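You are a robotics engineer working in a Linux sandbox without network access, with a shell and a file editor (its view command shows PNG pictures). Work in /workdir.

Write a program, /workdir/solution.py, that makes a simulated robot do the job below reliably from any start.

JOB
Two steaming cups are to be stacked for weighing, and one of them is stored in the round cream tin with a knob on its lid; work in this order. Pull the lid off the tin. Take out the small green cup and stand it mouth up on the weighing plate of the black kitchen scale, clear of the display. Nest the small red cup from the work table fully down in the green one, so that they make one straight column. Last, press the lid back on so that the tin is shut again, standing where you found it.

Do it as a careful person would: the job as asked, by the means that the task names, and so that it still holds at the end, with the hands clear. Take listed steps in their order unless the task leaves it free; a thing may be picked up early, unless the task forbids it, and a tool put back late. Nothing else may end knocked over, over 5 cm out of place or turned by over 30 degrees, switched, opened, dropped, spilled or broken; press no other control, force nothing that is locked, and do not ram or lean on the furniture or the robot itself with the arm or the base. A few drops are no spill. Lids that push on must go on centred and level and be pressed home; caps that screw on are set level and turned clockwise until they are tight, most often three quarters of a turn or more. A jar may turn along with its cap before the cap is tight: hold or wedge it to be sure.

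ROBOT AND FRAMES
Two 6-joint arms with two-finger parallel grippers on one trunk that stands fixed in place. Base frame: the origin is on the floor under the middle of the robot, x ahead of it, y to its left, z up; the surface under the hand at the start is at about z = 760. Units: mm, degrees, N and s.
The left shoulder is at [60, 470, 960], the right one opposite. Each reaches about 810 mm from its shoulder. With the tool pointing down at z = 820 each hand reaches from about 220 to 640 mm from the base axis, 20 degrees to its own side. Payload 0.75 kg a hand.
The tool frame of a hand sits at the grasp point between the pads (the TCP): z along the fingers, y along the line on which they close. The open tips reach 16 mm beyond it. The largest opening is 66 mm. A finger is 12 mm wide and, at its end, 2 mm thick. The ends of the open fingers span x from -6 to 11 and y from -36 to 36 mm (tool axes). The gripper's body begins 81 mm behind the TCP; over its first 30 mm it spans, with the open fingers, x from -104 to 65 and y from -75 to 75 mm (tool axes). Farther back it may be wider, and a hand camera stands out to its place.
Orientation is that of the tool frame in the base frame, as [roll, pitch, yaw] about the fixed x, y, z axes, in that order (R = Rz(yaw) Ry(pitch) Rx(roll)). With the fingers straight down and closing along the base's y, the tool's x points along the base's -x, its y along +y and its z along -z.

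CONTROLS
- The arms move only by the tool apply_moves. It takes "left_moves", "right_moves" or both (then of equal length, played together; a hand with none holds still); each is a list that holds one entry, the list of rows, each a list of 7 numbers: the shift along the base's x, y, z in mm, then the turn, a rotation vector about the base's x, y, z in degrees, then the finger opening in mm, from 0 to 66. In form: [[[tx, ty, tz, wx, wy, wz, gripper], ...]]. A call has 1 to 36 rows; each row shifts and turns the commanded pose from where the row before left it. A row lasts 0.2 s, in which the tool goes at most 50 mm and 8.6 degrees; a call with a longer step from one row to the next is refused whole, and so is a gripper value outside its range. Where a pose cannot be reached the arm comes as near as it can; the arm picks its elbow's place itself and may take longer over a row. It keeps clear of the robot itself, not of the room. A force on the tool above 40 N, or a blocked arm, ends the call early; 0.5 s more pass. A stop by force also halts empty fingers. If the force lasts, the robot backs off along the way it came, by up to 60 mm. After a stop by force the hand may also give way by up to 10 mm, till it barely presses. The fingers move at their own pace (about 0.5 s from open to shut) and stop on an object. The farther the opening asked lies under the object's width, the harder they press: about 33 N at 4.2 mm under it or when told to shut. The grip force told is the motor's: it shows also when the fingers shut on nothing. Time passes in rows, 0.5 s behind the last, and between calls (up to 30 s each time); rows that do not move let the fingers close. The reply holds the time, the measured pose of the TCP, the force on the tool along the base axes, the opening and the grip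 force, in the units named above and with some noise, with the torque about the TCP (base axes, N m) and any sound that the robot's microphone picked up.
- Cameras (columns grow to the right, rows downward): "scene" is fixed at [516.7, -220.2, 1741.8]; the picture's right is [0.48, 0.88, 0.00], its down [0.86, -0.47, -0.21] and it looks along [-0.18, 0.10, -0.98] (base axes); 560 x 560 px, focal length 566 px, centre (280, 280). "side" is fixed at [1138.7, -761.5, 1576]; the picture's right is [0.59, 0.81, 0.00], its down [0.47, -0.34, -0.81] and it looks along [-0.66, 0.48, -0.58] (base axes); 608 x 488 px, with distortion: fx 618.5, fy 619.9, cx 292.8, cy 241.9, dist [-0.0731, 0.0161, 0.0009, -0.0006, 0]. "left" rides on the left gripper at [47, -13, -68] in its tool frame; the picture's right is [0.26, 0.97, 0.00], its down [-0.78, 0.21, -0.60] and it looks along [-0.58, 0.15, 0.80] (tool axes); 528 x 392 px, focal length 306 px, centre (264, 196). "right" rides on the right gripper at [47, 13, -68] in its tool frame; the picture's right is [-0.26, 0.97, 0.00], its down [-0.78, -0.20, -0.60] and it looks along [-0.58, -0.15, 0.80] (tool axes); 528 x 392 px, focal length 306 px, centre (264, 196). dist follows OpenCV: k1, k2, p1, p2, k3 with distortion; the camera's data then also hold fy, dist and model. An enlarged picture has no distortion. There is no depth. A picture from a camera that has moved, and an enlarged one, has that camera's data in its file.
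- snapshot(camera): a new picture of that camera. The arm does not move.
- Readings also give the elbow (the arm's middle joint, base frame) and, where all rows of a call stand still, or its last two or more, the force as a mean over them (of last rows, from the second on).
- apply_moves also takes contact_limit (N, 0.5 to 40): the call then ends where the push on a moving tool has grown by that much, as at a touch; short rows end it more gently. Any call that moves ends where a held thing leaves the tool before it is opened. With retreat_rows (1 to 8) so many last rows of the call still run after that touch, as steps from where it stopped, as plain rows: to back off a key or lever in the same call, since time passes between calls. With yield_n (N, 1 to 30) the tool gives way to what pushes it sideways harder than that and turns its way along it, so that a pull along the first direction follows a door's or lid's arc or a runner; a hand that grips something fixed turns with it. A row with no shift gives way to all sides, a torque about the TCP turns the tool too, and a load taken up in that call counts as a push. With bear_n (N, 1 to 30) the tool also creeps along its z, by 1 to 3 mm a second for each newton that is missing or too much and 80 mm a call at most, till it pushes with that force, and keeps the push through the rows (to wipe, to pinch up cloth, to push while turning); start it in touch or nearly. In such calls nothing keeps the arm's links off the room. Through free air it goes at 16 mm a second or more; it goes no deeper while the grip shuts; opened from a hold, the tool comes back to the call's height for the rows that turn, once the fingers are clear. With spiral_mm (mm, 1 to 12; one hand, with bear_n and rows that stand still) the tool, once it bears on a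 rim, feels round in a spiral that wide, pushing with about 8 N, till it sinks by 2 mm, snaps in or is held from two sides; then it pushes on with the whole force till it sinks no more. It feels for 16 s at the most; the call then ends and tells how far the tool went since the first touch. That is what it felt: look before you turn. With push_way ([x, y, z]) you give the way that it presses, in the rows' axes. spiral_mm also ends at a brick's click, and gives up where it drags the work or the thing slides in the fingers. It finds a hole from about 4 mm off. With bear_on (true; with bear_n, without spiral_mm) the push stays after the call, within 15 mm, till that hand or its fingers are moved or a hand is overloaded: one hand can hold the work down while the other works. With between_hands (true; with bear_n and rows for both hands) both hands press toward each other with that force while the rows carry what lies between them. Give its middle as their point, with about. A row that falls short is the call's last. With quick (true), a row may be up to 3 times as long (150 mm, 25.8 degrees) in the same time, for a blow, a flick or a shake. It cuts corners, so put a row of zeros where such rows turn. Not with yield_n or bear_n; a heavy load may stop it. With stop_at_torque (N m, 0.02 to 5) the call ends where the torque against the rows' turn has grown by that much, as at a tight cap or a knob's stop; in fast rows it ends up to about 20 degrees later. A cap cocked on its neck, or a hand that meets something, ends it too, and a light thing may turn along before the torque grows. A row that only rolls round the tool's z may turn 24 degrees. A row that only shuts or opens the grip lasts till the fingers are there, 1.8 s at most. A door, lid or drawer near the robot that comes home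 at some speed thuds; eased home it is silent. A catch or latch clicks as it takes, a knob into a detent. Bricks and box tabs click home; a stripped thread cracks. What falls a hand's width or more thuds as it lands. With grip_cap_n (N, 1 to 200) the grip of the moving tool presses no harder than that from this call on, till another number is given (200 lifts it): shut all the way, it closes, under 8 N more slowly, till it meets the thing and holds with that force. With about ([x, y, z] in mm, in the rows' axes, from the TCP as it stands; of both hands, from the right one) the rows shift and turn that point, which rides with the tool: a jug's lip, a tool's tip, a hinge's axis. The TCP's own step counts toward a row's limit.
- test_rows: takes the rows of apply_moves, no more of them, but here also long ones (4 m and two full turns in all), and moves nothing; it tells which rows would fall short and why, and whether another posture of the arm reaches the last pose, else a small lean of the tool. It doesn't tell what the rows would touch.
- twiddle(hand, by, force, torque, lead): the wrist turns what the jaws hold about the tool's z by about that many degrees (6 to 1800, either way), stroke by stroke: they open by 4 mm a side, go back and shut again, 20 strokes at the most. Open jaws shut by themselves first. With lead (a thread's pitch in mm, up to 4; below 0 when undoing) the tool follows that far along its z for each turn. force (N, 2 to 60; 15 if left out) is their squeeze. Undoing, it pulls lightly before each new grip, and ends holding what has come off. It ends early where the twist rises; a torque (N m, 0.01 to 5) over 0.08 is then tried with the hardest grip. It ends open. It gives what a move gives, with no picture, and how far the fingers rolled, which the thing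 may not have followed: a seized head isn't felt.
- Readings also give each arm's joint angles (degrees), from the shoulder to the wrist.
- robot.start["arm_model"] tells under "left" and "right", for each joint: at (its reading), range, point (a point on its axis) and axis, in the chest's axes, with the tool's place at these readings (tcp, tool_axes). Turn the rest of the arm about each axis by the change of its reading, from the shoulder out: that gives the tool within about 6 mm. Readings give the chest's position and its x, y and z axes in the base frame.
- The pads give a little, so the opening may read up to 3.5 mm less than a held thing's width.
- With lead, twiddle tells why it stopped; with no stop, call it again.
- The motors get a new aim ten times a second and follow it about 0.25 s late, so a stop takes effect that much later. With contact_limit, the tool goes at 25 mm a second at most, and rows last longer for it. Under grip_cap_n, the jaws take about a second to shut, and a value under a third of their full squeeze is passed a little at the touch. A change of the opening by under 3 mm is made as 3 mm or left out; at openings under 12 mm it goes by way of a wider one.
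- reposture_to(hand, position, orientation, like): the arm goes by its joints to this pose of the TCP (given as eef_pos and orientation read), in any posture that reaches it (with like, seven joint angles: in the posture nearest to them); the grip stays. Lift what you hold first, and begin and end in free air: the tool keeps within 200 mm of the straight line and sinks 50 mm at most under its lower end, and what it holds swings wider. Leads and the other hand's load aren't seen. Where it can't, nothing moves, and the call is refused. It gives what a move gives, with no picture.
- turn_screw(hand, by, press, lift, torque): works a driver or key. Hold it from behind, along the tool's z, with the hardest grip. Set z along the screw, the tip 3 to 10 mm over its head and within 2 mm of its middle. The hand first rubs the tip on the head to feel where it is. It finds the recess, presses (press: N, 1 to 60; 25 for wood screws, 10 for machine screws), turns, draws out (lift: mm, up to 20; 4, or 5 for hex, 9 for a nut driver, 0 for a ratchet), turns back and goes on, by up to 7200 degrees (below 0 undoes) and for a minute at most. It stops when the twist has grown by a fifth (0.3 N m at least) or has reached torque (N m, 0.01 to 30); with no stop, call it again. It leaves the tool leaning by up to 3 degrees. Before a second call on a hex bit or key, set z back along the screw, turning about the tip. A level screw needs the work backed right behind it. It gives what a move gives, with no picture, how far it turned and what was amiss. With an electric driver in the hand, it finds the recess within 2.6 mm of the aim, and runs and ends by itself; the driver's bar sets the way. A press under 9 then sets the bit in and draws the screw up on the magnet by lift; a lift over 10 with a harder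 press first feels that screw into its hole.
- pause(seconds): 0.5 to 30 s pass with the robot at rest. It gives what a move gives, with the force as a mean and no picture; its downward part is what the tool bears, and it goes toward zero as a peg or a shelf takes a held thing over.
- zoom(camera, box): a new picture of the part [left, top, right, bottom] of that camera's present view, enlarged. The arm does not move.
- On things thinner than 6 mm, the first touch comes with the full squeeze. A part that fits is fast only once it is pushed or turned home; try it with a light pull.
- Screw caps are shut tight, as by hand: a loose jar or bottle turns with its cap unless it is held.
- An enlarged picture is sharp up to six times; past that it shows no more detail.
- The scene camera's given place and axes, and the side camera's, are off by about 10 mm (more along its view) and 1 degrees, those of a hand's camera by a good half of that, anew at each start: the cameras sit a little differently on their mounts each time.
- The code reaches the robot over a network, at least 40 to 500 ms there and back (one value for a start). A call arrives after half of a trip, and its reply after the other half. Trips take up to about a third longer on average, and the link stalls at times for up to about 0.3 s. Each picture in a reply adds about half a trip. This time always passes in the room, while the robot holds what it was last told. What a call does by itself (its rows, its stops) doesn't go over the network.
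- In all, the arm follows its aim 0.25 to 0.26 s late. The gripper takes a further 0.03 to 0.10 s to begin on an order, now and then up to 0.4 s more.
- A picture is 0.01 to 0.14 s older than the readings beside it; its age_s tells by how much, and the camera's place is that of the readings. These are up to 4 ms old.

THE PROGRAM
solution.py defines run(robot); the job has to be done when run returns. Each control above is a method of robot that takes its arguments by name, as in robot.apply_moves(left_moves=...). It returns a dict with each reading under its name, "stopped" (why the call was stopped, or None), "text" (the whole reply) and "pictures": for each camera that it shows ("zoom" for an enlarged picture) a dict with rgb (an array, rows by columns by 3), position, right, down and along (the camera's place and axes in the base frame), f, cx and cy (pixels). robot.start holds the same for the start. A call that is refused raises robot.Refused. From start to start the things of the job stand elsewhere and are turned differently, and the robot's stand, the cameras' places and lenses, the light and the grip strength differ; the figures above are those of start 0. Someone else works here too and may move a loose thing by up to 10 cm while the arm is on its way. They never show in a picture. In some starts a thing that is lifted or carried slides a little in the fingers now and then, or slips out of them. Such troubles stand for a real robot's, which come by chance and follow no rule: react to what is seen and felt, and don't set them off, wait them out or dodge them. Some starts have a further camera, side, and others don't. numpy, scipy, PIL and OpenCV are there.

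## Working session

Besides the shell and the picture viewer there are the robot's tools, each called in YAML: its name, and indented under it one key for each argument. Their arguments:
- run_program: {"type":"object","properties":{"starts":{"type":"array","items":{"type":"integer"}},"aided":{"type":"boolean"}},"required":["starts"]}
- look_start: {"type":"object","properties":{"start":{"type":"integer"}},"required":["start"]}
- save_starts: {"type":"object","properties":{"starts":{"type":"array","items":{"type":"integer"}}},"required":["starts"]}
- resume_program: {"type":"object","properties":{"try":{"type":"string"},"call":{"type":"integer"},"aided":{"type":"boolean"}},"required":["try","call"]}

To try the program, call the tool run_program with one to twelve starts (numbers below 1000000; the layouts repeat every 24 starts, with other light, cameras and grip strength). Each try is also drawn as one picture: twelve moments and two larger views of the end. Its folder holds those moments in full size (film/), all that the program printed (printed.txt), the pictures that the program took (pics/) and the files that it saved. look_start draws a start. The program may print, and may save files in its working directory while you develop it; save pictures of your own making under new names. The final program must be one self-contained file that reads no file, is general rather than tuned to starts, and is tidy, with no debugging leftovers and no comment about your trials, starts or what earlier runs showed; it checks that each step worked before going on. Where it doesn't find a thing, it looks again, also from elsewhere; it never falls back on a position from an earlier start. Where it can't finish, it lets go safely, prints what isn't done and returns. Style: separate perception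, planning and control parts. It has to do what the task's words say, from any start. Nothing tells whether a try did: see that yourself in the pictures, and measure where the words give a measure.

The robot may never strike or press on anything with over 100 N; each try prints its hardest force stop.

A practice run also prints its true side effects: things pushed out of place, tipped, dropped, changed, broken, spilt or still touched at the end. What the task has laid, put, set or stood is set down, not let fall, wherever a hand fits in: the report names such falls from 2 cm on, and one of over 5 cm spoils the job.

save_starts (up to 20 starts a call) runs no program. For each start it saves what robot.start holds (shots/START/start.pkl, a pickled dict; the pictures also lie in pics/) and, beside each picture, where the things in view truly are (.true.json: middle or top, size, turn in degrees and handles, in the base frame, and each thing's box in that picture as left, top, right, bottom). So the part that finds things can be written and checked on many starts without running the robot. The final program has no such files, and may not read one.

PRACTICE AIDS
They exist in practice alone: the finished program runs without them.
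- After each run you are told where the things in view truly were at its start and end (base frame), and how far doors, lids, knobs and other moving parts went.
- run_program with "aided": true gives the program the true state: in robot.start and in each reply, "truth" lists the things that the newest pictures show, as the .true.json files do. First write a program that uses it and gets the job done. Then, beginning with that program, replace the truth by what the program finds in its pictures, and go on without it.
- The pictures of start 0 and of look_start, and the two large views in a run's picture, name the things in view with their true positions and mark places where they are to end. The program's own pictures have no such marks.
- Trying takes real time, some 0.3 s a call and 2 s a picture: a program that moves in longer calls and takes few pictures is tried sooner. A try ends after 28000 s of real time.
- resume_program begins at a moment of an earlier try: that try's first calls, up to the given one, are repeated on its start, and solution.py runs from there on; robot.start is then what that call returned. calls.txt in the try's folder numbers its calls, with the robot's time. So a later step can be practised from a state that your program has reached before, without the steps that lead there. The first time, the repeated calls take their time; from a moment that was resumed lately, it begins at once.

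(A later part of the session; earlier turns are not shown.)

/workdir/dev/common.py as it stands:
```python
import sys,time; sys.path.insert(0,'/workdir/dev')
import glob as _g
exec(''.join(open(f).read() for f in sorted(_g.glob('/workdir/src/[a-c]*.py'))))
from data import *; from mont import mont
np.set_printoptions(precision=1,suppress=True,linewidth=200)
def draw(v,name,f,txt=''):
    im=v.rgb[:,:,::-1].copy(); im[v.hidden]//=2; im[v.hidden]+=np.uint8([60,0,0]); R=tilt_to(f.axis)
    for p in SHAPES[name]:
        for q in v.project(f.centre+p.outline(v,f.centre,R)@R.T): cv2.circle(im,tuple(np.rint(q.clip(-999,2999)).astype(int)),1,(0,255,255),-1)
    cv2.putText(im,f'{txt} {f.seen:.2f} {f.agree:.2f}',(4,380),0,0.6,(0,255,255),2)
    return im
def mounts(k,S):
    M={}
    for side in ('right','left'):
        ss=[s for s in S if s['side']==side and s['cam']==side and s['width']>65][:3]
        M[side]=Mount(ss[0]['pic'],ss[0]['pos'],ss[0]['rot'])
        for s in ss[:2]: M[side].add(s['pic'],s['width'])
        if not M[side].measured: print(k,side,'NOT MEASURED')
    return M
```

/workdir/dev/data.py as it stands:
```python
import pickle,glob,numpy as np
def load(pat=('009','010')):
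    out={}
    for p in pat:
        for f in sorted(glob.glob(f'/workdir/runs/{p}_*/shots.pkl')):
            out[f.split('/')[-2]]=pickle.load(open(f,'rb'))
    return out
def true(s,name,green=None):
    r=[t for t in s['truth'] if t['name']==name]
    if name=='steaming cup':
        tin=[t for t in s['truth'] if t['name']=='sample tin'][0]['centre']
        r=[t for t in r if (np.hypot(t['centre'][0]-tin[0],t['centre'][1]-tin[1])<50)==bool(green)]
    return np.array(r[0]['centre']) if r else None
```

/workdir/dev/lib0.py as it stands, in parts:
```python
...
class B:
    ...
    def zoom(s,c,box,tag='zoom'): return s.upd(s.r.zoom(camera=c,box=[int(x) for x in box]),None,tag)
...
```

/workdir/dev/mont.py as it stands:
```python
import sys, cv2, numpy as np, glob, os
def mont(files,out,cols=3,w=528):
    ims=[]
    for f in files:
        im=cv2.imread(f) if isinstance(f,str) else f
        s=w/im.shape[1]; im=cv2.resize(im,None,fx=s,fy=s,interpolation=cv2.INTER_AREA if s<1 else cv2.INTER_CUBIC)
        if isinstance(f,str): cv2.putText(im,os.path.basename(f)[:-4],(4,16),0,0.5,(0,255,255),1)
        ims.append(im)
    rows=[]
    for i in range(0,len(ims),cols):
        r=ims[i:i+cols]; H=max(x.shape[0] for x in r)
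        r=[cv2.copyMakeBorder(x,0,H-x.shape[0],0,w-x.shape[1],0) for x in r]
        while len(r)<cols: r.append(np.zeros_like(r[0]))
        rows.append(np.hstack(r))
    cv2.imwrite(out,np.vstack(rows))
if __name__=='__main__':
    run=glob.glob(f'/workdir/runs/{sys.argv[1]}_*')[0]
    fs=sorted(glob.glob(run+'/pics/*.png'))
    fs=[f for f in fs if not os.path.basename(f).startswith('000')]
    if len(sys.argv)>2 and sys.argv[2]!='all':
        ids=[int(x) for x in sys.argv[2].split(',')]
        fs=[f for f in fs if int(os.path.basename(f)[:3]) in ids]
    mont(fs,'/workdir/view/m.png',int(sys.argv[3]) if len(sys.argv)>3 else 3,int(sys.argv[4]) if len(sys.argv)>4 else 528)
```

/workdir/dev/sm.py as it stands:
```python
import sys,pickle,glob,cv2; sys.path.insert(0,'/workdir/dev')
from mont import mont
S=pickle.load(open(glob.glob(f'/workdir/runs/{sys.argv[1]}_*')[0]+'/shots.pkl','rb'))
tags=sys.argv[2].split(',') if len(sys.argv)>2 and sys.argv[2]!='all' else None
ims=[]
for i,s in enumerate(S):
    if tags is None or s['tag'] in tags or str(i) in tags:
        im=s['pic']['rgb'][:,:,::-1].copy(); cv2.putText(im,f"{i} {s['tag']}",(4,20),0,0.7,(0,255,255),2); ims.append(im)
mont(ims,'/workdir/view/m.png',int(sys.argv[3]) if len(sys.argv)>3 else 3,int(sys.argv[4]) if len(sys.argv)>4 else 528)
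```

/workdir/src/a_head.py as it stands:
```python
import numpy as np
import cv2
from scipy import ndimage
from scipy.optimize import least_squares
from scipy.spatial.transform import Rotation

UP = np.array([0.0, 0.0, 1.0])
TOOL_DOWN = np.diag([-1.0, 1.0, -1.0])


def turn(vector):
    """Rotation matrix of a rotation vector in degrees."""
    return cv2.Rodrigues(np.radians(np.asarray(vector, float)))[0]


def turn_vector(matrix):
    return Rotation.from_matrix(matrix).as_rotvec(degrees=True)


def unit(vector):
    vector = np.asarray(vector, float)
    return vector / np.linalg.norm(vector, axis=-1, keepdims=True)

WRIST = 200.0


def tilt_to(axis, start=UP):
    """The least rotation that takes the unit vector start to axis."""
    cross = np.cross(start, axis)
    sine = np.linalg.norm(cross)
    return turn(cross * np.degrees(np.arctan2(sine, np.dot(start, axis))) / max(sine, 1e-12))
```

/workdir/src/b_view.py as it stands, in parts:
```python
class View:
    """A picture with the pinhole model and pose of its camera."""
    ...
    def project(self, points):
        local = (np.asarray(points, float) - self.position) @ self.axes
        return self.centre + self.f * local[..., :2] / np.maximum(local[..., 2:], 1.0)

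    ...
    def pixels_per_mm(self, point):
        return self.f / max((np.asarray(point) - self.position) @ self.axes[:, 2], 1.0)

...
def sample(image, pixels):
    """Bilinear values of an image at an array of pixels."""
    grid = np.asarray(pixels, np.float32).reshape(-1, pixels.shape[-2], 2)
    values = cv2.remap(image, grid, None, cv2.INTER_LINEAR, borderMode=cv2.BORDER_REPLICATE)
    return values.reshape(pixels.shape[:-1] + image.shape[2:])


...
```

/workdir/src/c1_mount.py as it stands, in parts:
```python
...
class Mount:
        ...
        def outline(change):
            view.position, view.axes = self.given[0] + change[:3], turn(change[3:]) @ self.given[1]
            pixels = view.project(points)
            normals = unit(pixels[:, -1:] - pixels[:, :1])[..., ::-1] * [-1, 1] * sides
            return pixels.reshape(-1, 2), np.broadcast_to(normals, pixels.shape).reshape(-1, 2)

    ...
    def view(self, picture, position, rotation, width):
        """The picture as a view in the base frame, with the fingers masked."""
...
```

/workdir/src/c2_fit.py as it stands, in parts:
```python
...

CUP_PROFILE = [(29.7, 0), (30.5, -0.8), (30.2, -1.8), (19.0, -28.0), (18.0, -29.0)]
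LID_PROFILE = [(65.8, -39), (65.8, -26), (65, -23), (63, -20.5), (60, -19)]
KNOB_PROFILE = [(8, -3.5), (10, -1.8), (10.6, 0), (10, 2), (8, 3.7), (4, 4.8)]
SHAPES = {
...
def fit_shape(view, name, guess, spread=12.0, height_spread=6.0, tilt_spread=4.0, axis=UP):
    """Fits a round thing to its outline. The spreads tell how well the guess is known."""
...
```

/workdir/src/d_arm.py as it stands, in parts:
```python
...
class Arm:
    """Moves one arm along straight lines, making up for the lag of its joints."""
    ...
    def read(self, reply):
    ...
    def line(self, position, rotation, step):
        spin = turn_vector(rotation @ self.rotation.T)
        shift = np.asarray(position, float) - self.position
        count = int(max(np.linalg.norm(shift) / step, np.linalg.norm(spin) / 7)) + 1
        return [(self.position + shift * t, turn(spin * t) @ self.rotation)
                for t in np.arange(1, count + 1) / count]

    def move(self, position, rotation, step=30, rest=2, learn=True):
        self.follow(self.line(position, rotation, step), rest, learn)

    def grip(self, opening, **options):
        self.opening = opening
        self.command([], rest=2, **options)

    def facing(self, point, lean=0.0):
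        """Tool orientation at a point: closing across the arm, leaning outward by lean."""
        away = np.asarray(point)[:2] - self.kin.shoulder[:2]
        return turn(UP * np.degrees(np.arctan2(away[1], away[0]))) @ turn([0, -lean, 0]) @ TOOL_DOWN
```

```bash
cd /workdir && cat > dev/t2.py <<'EOF'
from common import *
D=load(('010',)); ims=[]
k='010_start3'; S=D[k]; M=mounts(k,S)
for s in S:
    tag=s['tag']
    if tag in('lid45','lid6','lidcarry','tin870'):
        v=M[s['side']].view(s['pic'],s['pos'],s['rot'],s['width'])
        name='lid' if 'lid' in tag else 'tin'
        c=true(s,'lid')+[0,0,17] if name=='lid' else true(s,'sample tin')+[0,0,40]
        f=fit_shape(v,name,c,spread=30,height_spread=10)
        im=cv2.resize(v.rgb[:,:,::-1],None,fx=2,fy=2,interpolation=cv2.INTER_CUBIC); R=tilt_to(f.axis)
        for p in SHAPES[name]:
            for q in v.project(f.centre+p.outline(v,f.centre,R)@R.T): cv2.circle(im,tuple(np.rint((q*2+0.5).clip(-999,2999)).astype(int)),1,(0,0,255),-1)
        ims.append(im)
mont(ims,'/workdir/view/m.png',2,900)
EOF
python3 dev/t2.py
```

```text
(no output)
```

View /workdir/view/m.png

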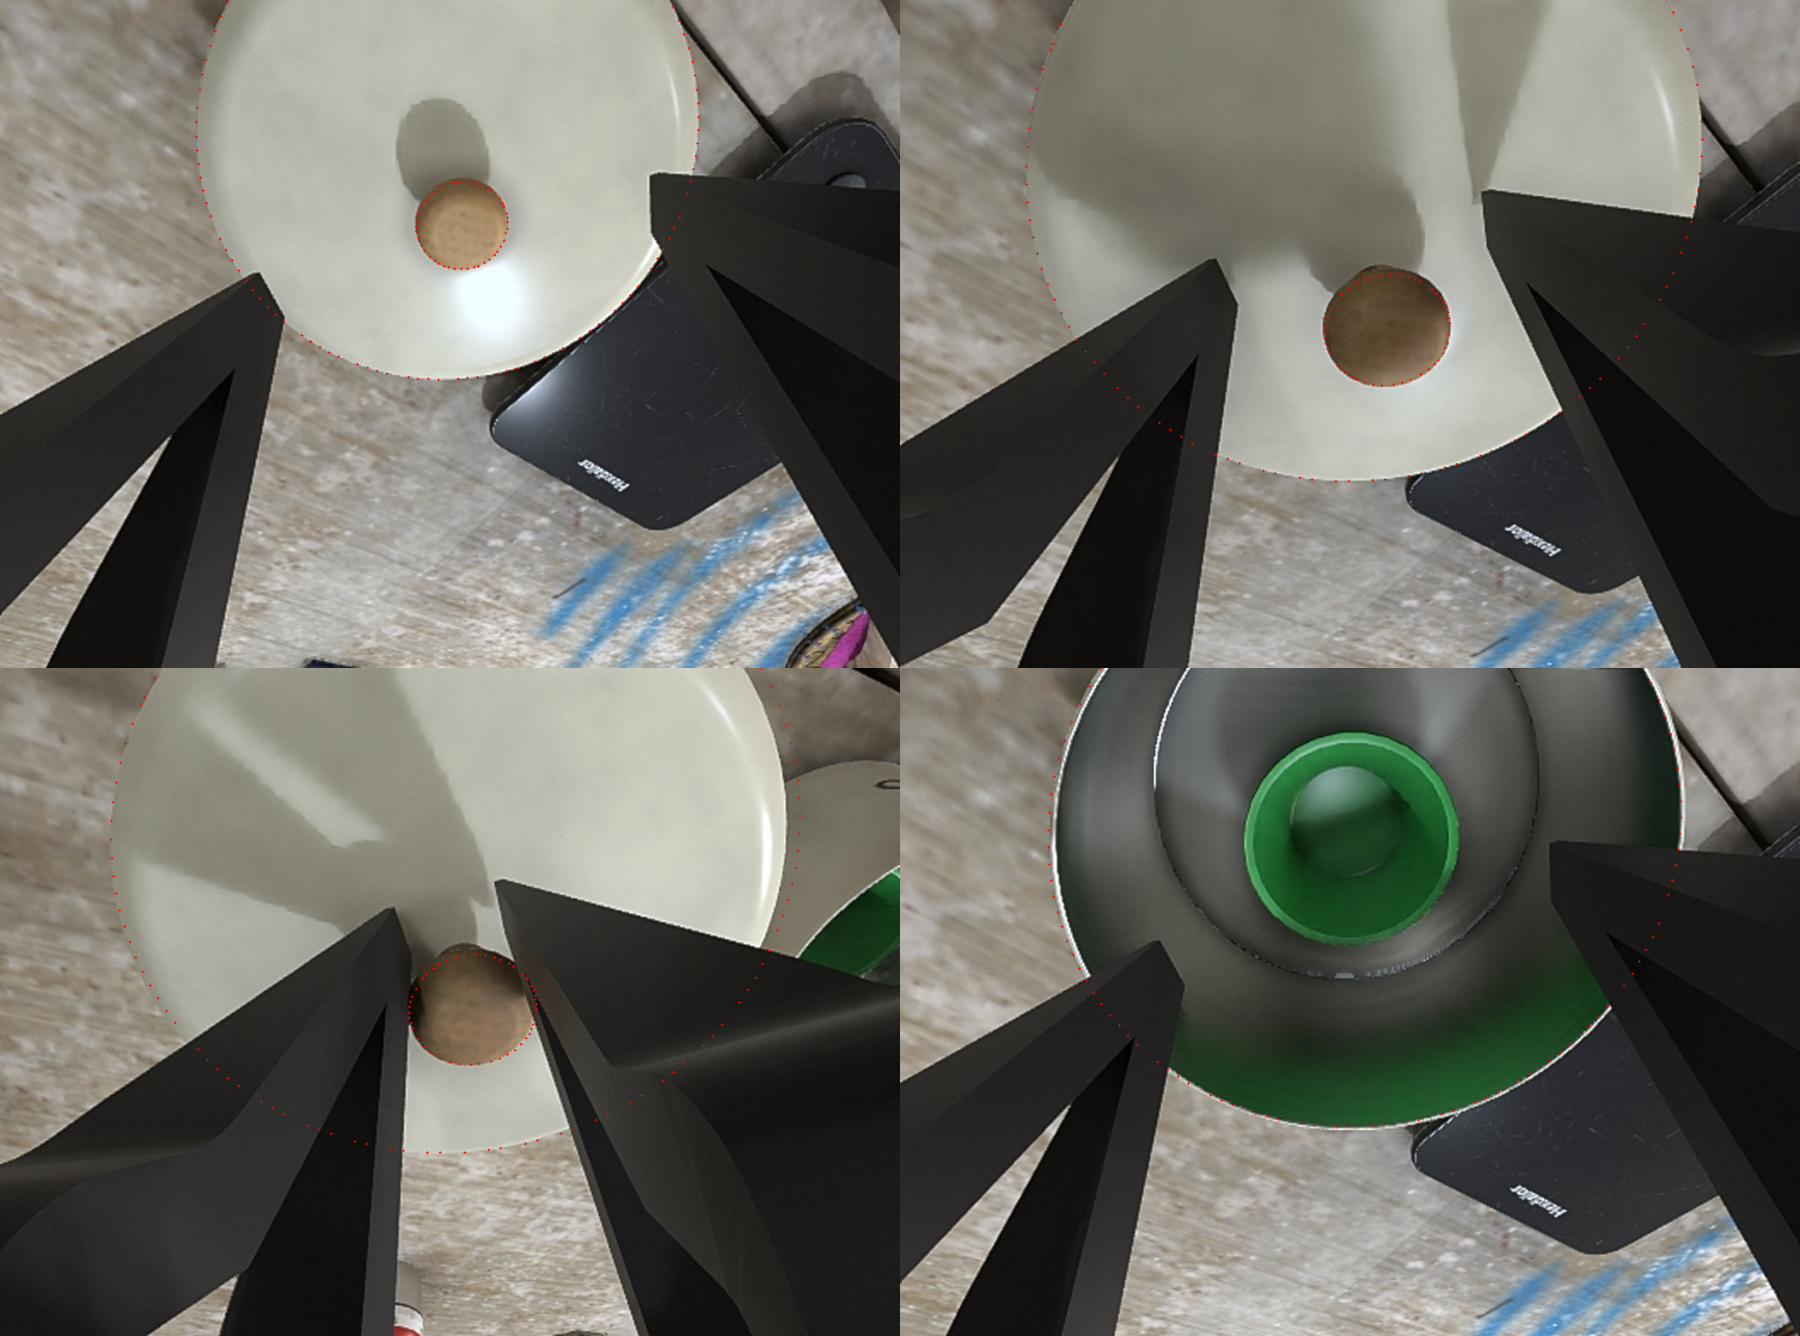

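```bash
cd /workdir && cat > dev/e6.py <<'EOF'
import pickle
np.set_printoptions(precision=1, suppress=True, linewidth=200)
def run(robot):
    L,R=Arm(robot,'left'),Arm(robot,'right'); shots=[]; T={'t':robot.start['truth']}
    def things(n): return [np.array(t['centre']) for t in T['t'] if t['name']==n]
    def snap(a,tag,cam=None,at=None,size=100):
        cam=cam or a.side
        r=robot.snapshot(camera=cam); T['t']=r['truth']; pic=list(r['pictures'].values())[0]
        shots.append(dict(tag=tag,side=a.side,pic=pic,cam=cam,pos=a.position,rot=a.rotation,width=a.width,truth=r['truth']))
        if at is not None:
            v=View(pic); c=v.project(at); h=size*v.pixels_per_mm(at)
            box=np.clip(np.r_[c-[h,h*.75],c+[h,h*.75]],0,np.r_[v.size,v.size])
            r=robot.zoom(camera=cam,box=[int(b) for b in box])
            shots.append(dict(tag=tag+'z',side=a.side,pic=r['pictures']['zoom'],cam=cam,pos=a.position,rot=a.rotation,width=a.width,truth=r['truth']))
    def go(a,p,r,step=30,n=2,tag=''):
        for k in range(n):
            a.move(p,r,step=step); e=r.T@(a.position-p)
            if np.abs(e).max()<1: break
        if a.stopped: print(tag,a.stopped)
    tin=things('sample tin')[0]; red=things('steaming cup')[0]
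    go(L,[300,480,1080],L.facing([300,480]),n=1); go(R,[300,-480,1080],R.facing([300,-480]),n=1)
    snap(R,'scene','scene')
    k=np.r_[tin[:2],865]; r=R.facing(k); out=unit(np.r_[tin[:2]-[60,-470],0])
    go(R,k-out*160+[0,0,60],R.facing(k,60)); go(R,k-out*160+[0,0,-5],R.facing(k,60)); snap(R,'sideshut',at=k-[0,0,25],size=85)
    go(R,k-out*160+[0,0,120],R.facing(k,30),n=1)
    go(R,k+[0,0,120],r); go(R,k+[0,0,45],r); R.grip(45); go(R,k+[0,0,6],r,step=10); R.grip(0)
    go(R,R.position+[0,0,45],r,step=6,n=1)
    go(R,k+[0,0,90],r)
    o=unit(np.r_[tin[:2]-[60,470],0])
    go(L,k-o*330+[0,0,100],L.facing(k,60),n=1); go(L,k-o*280+[0,0,0],L.facing(k,60),n=1); snap(L,'sideopen',at=k+[0,0,65],size=85); snap(L,'sideopen2',at=k+[0,0,-55],size=85)
    go(L,k-o*330+[0,0,100],L.facing(k,60),n=1)
    o=unit(np.r_[red[:2]-[60,470],0]); go(L,red-o*130+[0,0,150],L.facing(red,50),n=1); go(L,red-o*110+[0,0,40],L.facing(red,50),n=2); snap(L,'cupside',at=red,size=45)
    pickle.dump(shots,open('shots.pkl','wb'))
EOF
cat src/a_head.py src/b_view.py src/d_arm.py dev/e6.py > solution.py
```

```text
(no output)
```

run_program:
  starts: [0]
  aided: true

```text
start 0: the program ran to its end; ended at 68 s after 37 calls; force stops 0; side effects: none; picture: runs/011_start0/film.png
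truly, at the start (base frame, mm): sample tin middle [526.0, -360.0, 800.0], turned -90.0 degrees; kitchen scale pan top [544.0, -160.0, 778.0], turned -90.0 degrees; steaming cup middle [403.0, 39.0, 775.0], turned -106.0 degrees; lid middle [526.0, -360.0, 848.0], turned -90.0 degrees; raw noodle nest middle [317.0, 255.0, 769.0]; kitchen scale tare button middle [440.0, -215.0, 779.0], slid to -0.0 (shut 0.0, open 2.0); kitchen scale middle [526.0, -160.0, 769.0], turned -90.0 degrees; noodle press plunger middle [439.0, 328.0, 800.0], turned -127.0 degrees; noodle press barrel middle [405.0, 355.0, 799.0], turned -127.0 degrees; raw noodle nest middle [257.0, 313.0, 769.0]; bamboo tray middle [376.0, 349.0, 765.0], turned -57.0 degrees; mesh steaming mat middle [355.0, 356.0, 767.0], its own corners [[271.0, 507.0, 774.0], [219.0, 244.0, 774.0], [489.0, 262.0, 765.0], [493.0, 494.0, 773.0]], 100% lying open; die cap middle [370.0, 382.0, 797.0], turned -127.0 degrees; raw noodle nest middle [351.0, 377.0, 768.0]
truly, at the end (base frame, mm): sample tin middle [526.0, -360.0, 800.0], turned -90.0 degrees; kitchen scale pan top [544.0, -160.0, 778.0], turned -90.0 degrees; steaming cup middle [403.0, 39.0, 775.0], turned -106.0 degrees; raw noodle nest middle [317.0, 255.0, 769.0]; raw noodle nest middle [257.0, 313.0, 769.0]; noodle press plunger middle [439.0, 328.0, 800.0], turned -127.0 degrees; noodle press barrel middle [405.0, 355.0, 799.0], turned -127.0 degrees; bamboo tray middle [376.0, 349.0, 765.0], turned -57.0 degrees; mesh steaming mat middle [355.0, 356.0, 767.0], its own corners [[271.0, 507.0, 774.0], [219.0, 244.0, 774.0], [489.0, 262.0, 765.0], [493.0, 494.0, 773.0]], 100% lying open; raw noodle nest middle [351.0, 377.0, 768.0]; die cap middle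 [370.0, 382.0, 797.0], turned -127.0 degrees; raw noodle nest middle [273.0, 414.0, 769.0]; raw noodle nest middle [340.0, 472.0, 770.0]; raw noodle nest middle [432.0, 471.0, 770.0]; kitchen scale middle [526.0, -160.0, 769.0], turned -90.0 degrees; kitchen scale tare button middle [440.0, -215.0, 779.0], slid to -0.0 (shut 0.0, open 2.0)
truly, parts that move: kitchen scale tare button slides from 0 (shut) to 2 (open) mm: -0 at the start, -0 to -0 on the way, -0 at the end
```

```bash
cd /workdir && python3 dev/sm.py 011 sideshut,sideshutz,sideopen,sideopenz,sideopen2z,cupsidez 2 800
```

```text
(no output)
```

View /workdir/view/m.png

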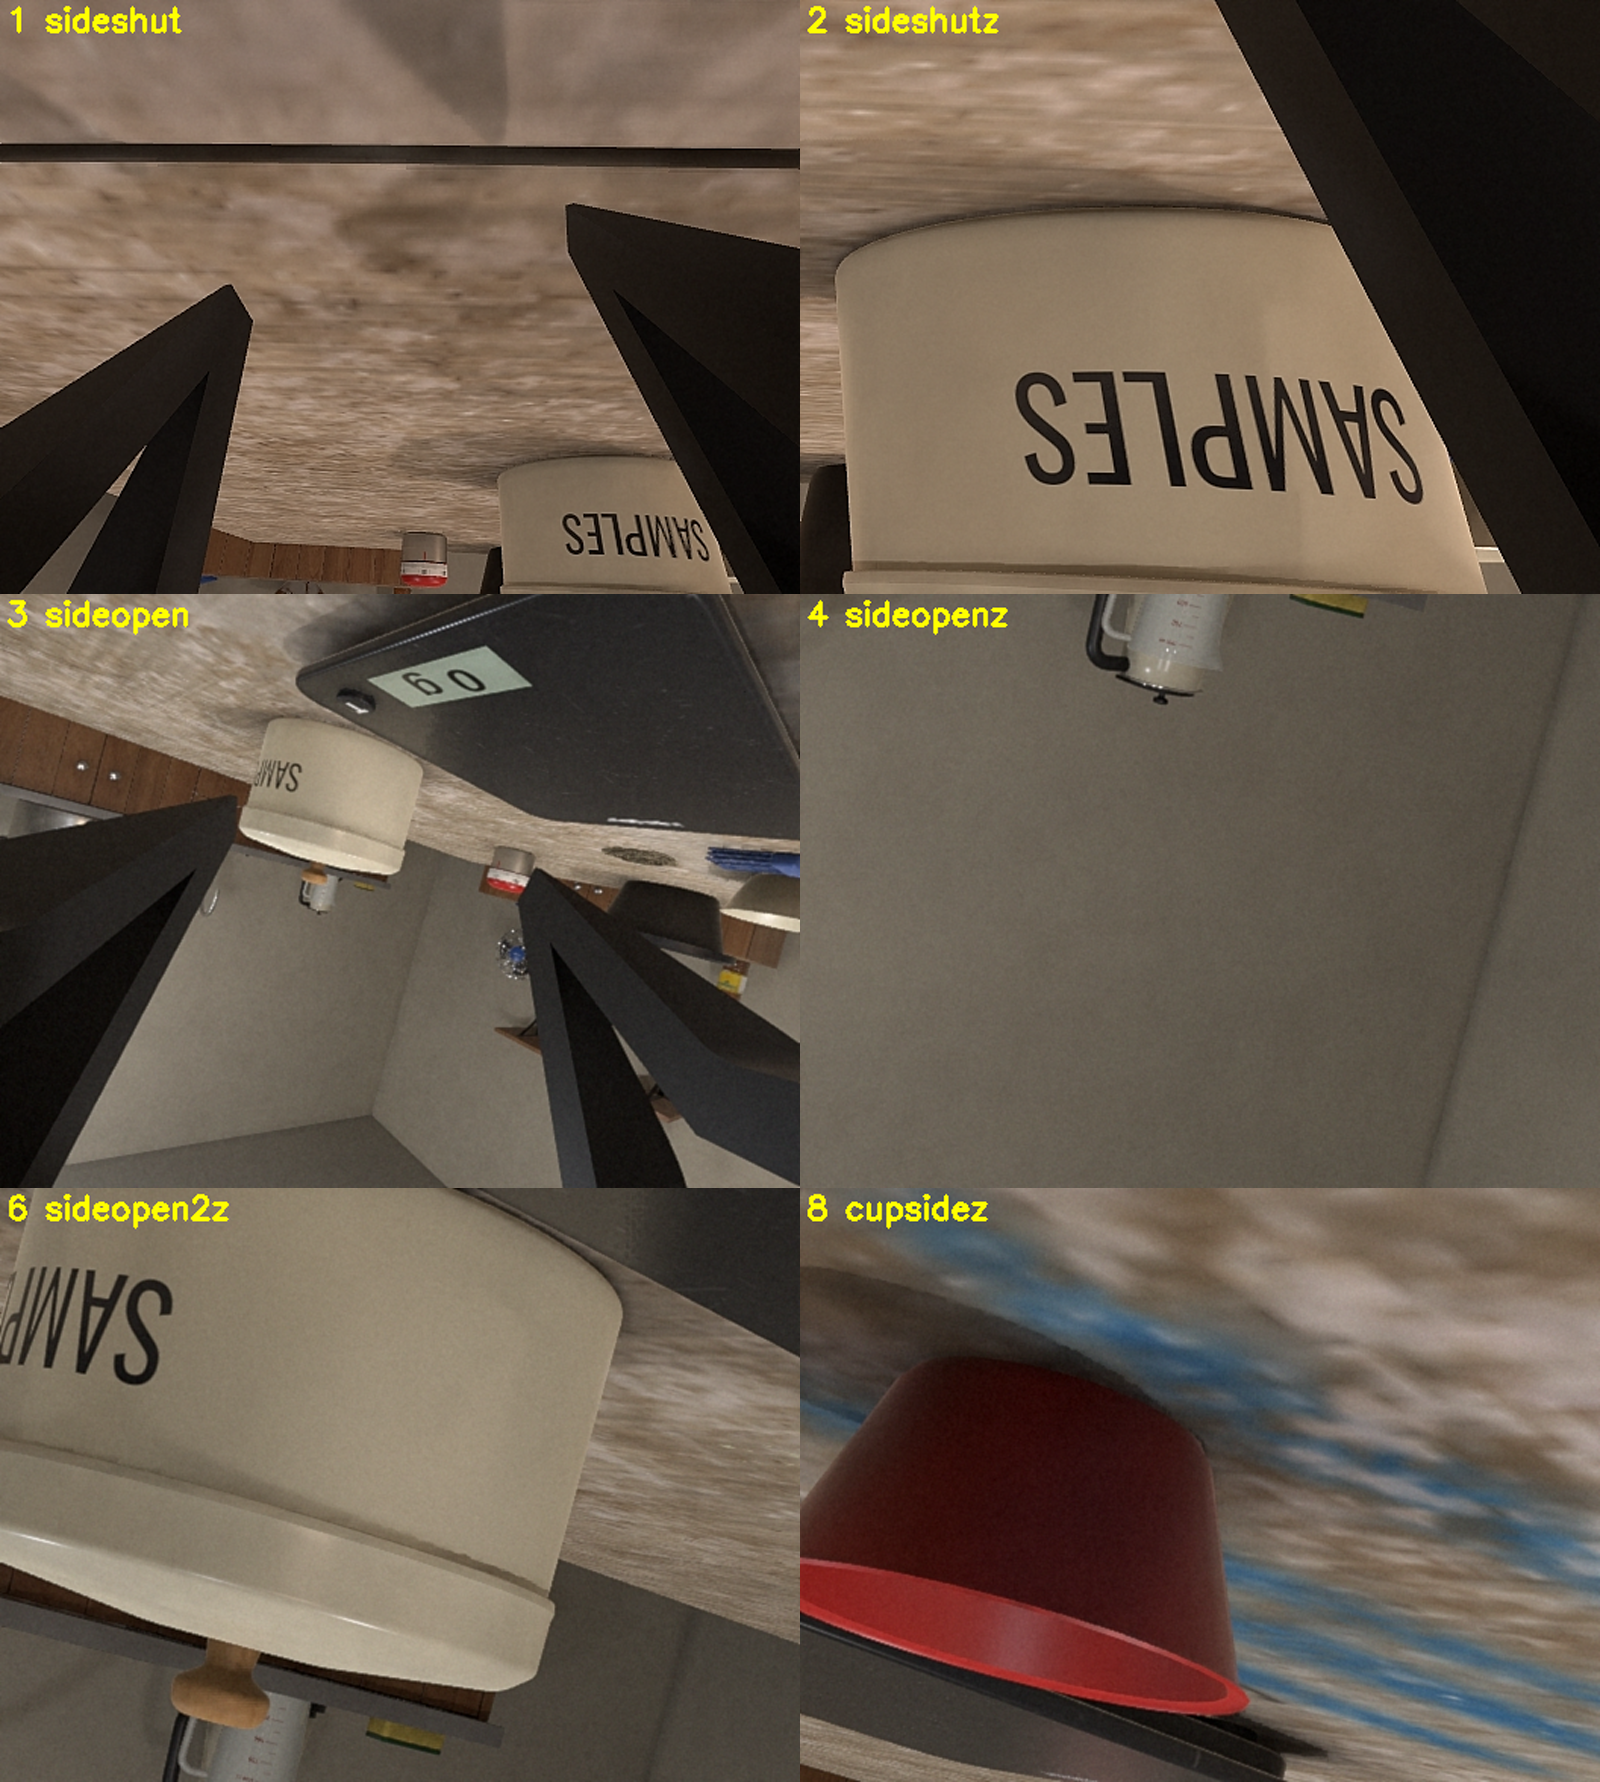

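```bash
cd /workdir && cat runs/011_start0/printed.txt | tail; cut -c1-260 runs/011_start0/calls.txt | head -50; python3 - <<'EOF'
import pickle,numpy as np
np.set_printoptions(precision=1,suppress=True)
for s in pickle.load(open('/workdir/runs/011_start0/shots.pkl','rb')): print(s['tag'],s['pos'],s['rot'][:,2])
st=pickle.load(open('/workdir/shots/0/start.pkl','rb')); print(st['arm_model']['right'])
EOF
```

```text
1 4.3 s apply_moves
2 6.3 s apply_moves
3 6.6 s snapshot
4 9.9 s apply_moves
5 11.8 s apply_moves
6 13.6 s apply_moves
7 14.9 s apply_moves
8 15.3 s snapshot
9 15.7 s zoom
10 17.0 s apply_moves
11 23.6 s apply_moves
12 24.6 s apply_moves
13 25.6 s apply_moves
14 26.6 s apply_moves
15 28.0 s apply_moves
16 29.1 s apply_moves
17 33.3 s apply_moves
18 37.0 s apply_moves
19 38.0 s apply_moves
20 39.0 s apply_moves
21 40.4 s apply_moves
22 43.5 s apply_moves
23 46.2 s apply_moves
24 47.3 s apply_moves
25 48.3 s apply_moves
26 53.7 s apply_moves
27 55.8 s apply_moves
28 56.1 s snapshot
29 56.6 s zoom
30 57.0 s snapshot
31 57.5 s zoom
32 60.4 s apply_moves
33 63.2 s apply_moves
34 65.4 s apply_moves
35 66.8 s apply_moves
36 67.1 s snapshot
37 67.5 s zoom
scene [ 297.3 -480.4 1080. ] [-0.  0. -1.]
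sideshut [ 260.1 -478.4  797.3] [ 0.4 -0.1 -0.9]
sideshutz [ 260.1 -478.4  797.3] [ 0.4 -0.1 -0.9]
sideopen [ 382.5 -109.7  852.4] [ 0.4 -0.7 -0.6]
sideopenz [ 382.5 -109.7  852.4] [ 0.4 -0.7 -0.6]
sideopen2 [ 382.5 -109.7  852.4] [ 0.4 -0.7 -0.6]
sideopen2z [ 382.5 -109.7  852.4] [ 0.4 -0.7 -0.6]
cupside [331.8 123.  814.2] [ 0.4 -0.6 -0.6]
cupsidez [331.8 123.  814.2] [ 0.4 -0.6 -0.6]
{'at': [19.82, -16.44, 0.0, 108.06, -0.07, 88.91, 19.73], 'range': [[-175.0, 175.0], [-104.0, 70.0], [0.0, 0.0], [2.0, 178.0], [-175.0, 175.0], [-105.0, 126.0], [-175.0, 175.0]], 'point': [[60.0, -470.0, -48.0], [60.0, -470.0, 0.0], [60.0, -470.0, 0.0], [33.9, -479.4, 304.6], [222.0, -411.6, 298.9], [316.0, -377.8, 296.1], [315.1, -378.2, 191.4]], 'axis': [[0.0, 0.0, 1.0], [-0.339, 0.9408, 0.0], [0.0, 0.0, 0.0], [-0.339, 0.9408, 0.0], [0.9404, 0.3389, -0.0282], [-0.339, 0.9408, -0.0013], [-0.0082, -0.0043, -1.0]], 'slides': [False, False, False, False, False, False, False], 'tcp': [314.4, -378.6, 96.4], 'tool_axes': [[-1.0, -0.0008, 0.0074], [-0.0008, 1.0, -0.0043], [-0.0074, -0.0043, -1.0]]}
```

View /workdir/runs/011_start0/film.png

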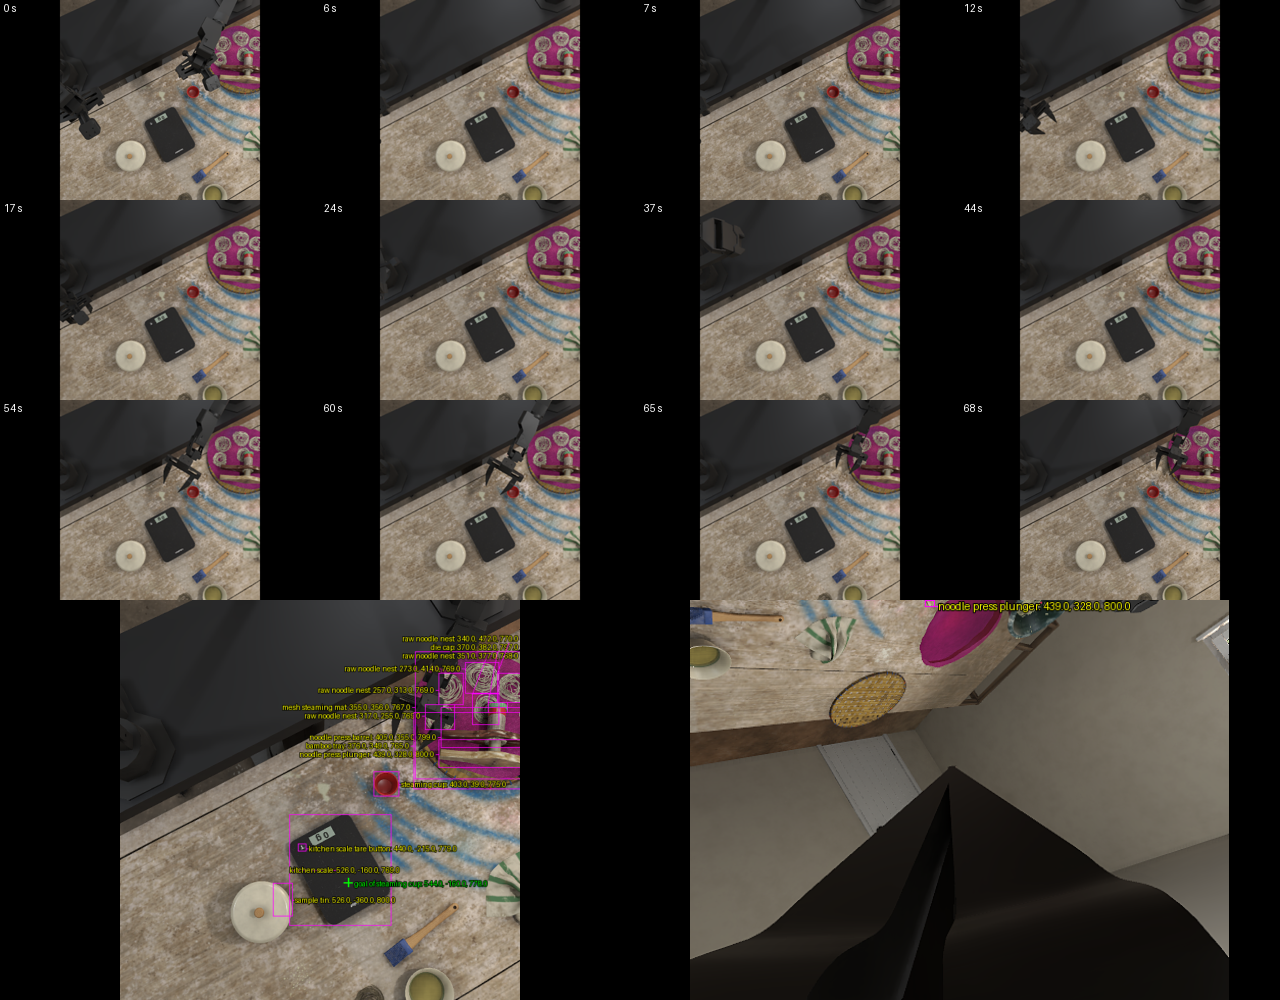

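```bash
cd /workdir && cat > dev/t3.py <<'EOF'
from common import *
S=pickle.load(open('/workdir/runs/011_start0/shots.pkl','rb'))
def ortho(s,c,xs,zs,k):
    v=View(s['pic']); d=unit(np.r_[(c-v.position)[:2],0]); side=np.cross(d,UP)
    print(v.position, np.linalg.norm(c-v.position))
    X,Z=np.meshgrid(np.arange(xs[0],xs[1],1/k),np.arange(zs[1],zs[0],-1/k))
    P=c+X[...,None]*side+Z[...,None]*UP
    im=sample(v.rgb[:,:,::-1].copy(),v.project(P)).copy()
    for x in range(xs[0],xs[1],10): cv2.line(im,(int((x-xs[0])*k),0),(int((x-xs[0])*k),9999),(255,255,0),1); cv2.putText(im,str(x),(int((x-xs[0])*k),12),0,0.4,(0,0,255))
    for z in range(zs[0],zs[1],10): cv2.line(im,(0,int((zs[1]-z)*k)),(9999,int((zs[1]-z)*k)),(255,255,0),1); cv2.putText(im,str(z),(0,int((zs[1]-z)*k)),0,0.4,(0,0,255))
    return im
a=ortho(S[6],np.array([526,-360,865.]),(-90,70),(-60,20),9)
b=ortho(S[8],np.array([403,39,789.]),(-50,40),(-50,10),16)
mont([a,b],'/workdir/view/m.png',1,1440)
EOF
python3 dev/t3.py
```

```text
[332.4 -42.4 853.1] 372.14557635420044
[273.  182.1 823.1] 196.31714138098081
```

View /workdir/view/m.png

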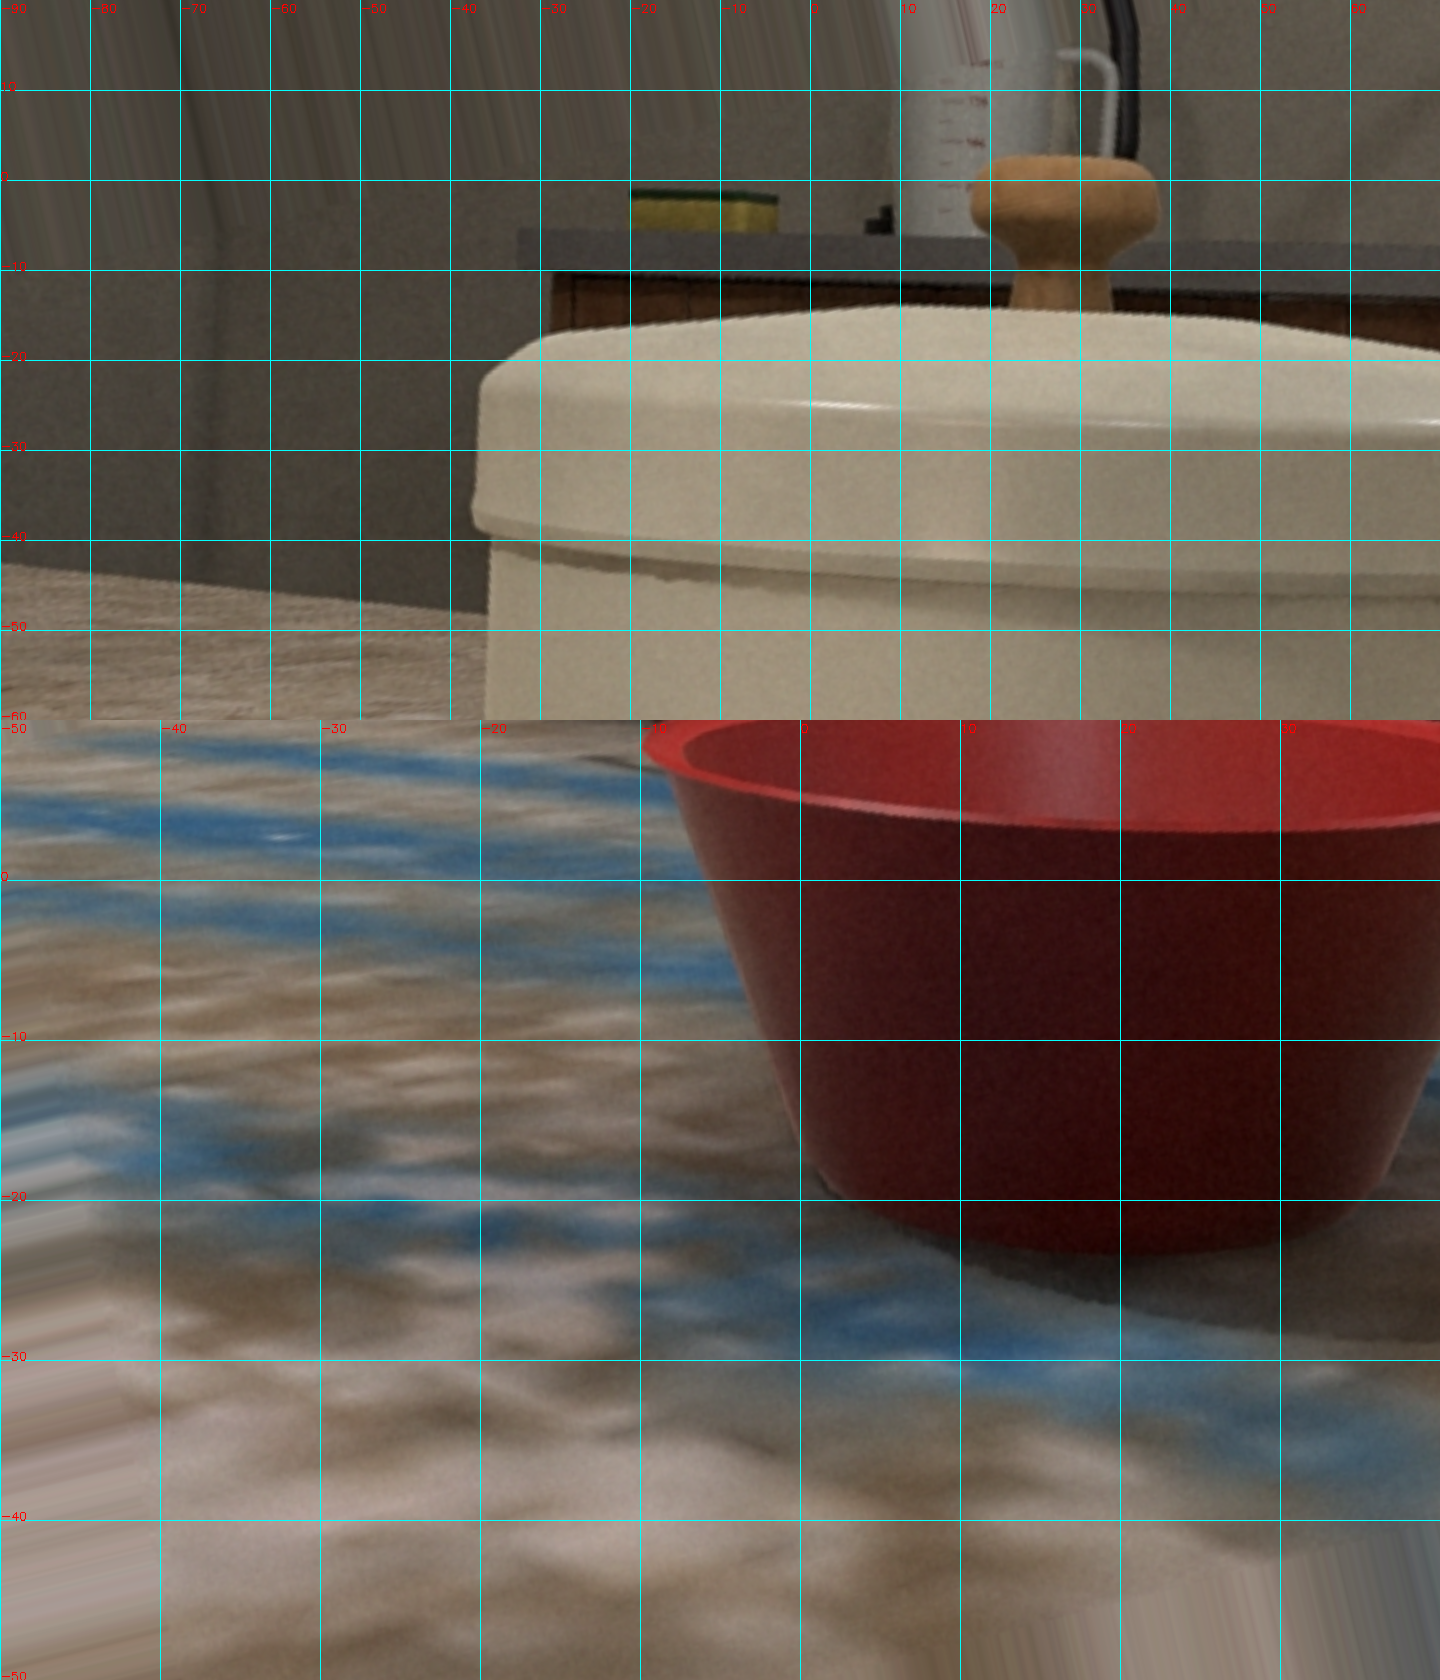

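```bash
cd /workdir && python3 - <<'EOF'
s=open('src/c2_fit.py').read()
s=s.replace("CUP_PROFILE = [(29.7, 0), (30.5, -0.8), (30.2, -1.8), (19.0, -28.0), (18.0, -29.0)]","CUP_PROFILE = [(30.5, 0), (30.3, -0.8), (20.0, -26.5), (18.5, -29.0)]")
s=s.replace("LID_PROFILE = [(65.8, -39), (65.8, -26), (65, -23), (63, -20.5), (60, -19)]","LID_PROFILE = [(64.2, -39), (64.8, -37), (64.0, -22.8), (61, -19.6), (57.2, -17.4), (18, -12.4)]")
s=s.replace("KNOB_PROFILE = [(8, -3.5), (10, -1.8), (10.6, 0), (10, 2), (8, 3.7), (4, 4.8)]","KNOB_PROFILE = [(8.5, -4.2), (10.2, -2), (10.4, 0.5), (9.4, 3.5), (7, 5)]")
open('src/c2_fit.py','w').write(s)
EOF
cat > dev/t4.py <<'EOF'
from common import *
D=load(('010',)); R={}
for k,S in list(D.items()):
    M=mounts(k,S)
    for s in S:
        tag=s['tag']; jobs=[]
        if tag.startswith('lid') and tag!='lidparked':
            c=true(s,'lid'); jobs=[('lid',c+[0,0,17])] if c is not None else []
        if tag.startswith('tin'): jobs=[('tin',true(s,'sample tin')+[0,0,40]),('green',true(s,'steaming cup',1)+[0,0,14.5])]
        if tag in('red920','red850'): jobs=[('red',true(s,'steaming cup')+[0,0,14.5])]
        for name,c in jobs:
            v=M[s['side']].view(s['pic'],s['pos'],s['rot'],s['width'])
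            f=fit_shape(v,name,c,spread=30,height_spread=10); f=fit_shape(v,name,f.centre,spread=0,height_spread=30,tilt_spread=10,axis=f.axis)
            e=f.centre-c; a=s['rot'].T@f.axis; a0=s['rot'].T@UP
            R.setdefault((name,tag),[]).append(np.r_[e[2]+ (f.centre-s['pos'])[:2]@f.axis[:2],np.degrees(a-a0)[:2],f.agree*10])
for k,v in R.items():
    v=np.array(v); print('%-6s%-9s'%k,'z',v[:,0],'tx',v[:,1],'ty',v[:,2],'ag',v[:,3])
EOF
python3 dev/t4.py
```

```text
lid   lid120    z [ 2.4  2.   1.9  2.3 -1.5  3.8] tx [ 0.2 -1.9 -3.3 -1.7  1.6  0.8] ty [0.8 1.9 0.6 0.9 4.5 0.6] ag [8.6 7.5 8.7 9.2 8.8 9.3]
lid   lid45     z [ 1.4  1.5  1.   1.5 -1.6  3.1] tx [ 0.3 -1.8 -3.1 -1.5  1.7  1. ] ty [0.8 1.9 0.7 0.9 4.3 0.5] ag [8.7 8.1 7.5 8.3 8.3 8.5]
lid   lid6      z [ 0.6  0.8  1.1  1.2 -2.   2.4] tx [ 0.1 -1.9 -3.2 -1.6  1.7  0.8] ty [0.7 2.  0.2 0.7 4.2 0.5] ag [8.3 5.6 6.  7.1 6.2 8.5]
lid   lidheld   z [ 1.6  1.1  1.1  0.9 -2.3  2.8] tx [ 0.9 -1.6 -3.  -1.6  1.1  1. ] ty [ 0.4  4.  -0.3  0.6  3.9  0.6] ag [6.  7.3 5.8 8.  6.7 6.2]
lid   lidup     z [ 0.6  0.3  1.1  1.2 -2.5  2.9] tx [ 0.3 -1.6 -2.9 -1.2  1.5  0.8] ty [ 0.3  3.9 -0.2  0.5  4.1  0.5] ag [5.6 6.5 5.  6.2 7.4 6.7]
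lid   lidcarry  z [ 0.8 -3.6  0.2  1.  -0.1  1.5] tx [ 1.7  0.5 -2.4 -0.5  1.9  1.3] ty [ 0.8 -0.2 -0.1  0.5  4.2  0.6] ag [6.7 1.6 5.8 7.  7.7 7.1]
tin   tin980    z [-0.4 -1.6 -0.9 -0.4 -3.8  0.6] tx [ 2.1 -0.5 -0.4  0.9  1.3  2.7] ty [0.3 2.4 1.5 0.7 5.9 1. ] ag [9.4 8.6 9.4 9.6 9.9 8.8]
green tin980    z [-3.7 -3.7 -3.8 -4.1 -5.8 -2.5] tx [-0.1 -2.3 -2.   0.1 -0.   1.1] ty [1.7 4.6 3.  1.9 4.2 1. ] ag [9.3 9.6 9.4 9.3 8.8 9.4]
tin   tin920    z [-0.2 -0.8 -0.   0.1 -3.4  1. ] tx [ 1.  -0.9 -1.9 -0.6  2.3  2.5] ty [0.1 2.1 0.5 0.3 5.7 1.1] ag [9.5 9.2 9.4 9.1 8.8 8.9]
green tin920    z [-3.  -2.9 -2.8 -3.1 -5.8 -1.5] tx [-0.4 -2.5 -2.5 -2.   1.   0.9] ty [1.3 2.9 1.8 2.1 4.2 0.6] ag [9.2 8.8 8.6 9.2 8.8 9.1]
tin   tin870    z [ 0.3 -0.8  0.5  0.1 -3.2  1.1] tx [ 0.7 -1.2 -2.2 -0.8  2.3  2.4] ty [0.2 1.9 0.8 0.4 4.8 0.9] ag [8.5 9.3 8.2 8.6 9.3 8.3]
green tin870    z [-2.4 -2.6 -1.7 -2.6 -5.2 -0.9] tx [-0.4 -2.7 -4.  -1.9  0.9  0.7] ty [1.5 2.2 1.4 1.4 4.  0.5] ag [9.6 8.8 8.9 9.  9.  9. ]
red   red920    z [-4.3 -3.  -1.5 -3.8 -1.7 -1.3] tx [-0.5 -2.7 -1.1 -0.9 -0.8 -2.4] ty [-2.4  1.3  0.6  1.  -0.4  7.4] ag [9.7 8.8 9.4 8.8 9.1 8.4]
red   red850    z [-4.5 -2.4 -1.6 -3.6 -2.2 -1. ] tx [-0.1 -2.1 -0.6 -0.1  0.2 -0.7] ty [-3.5  1.3 -0.2  1.3 -0.4  5.7] ag [9.3 9.  8.2 8.1 8.7 8.2]
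```

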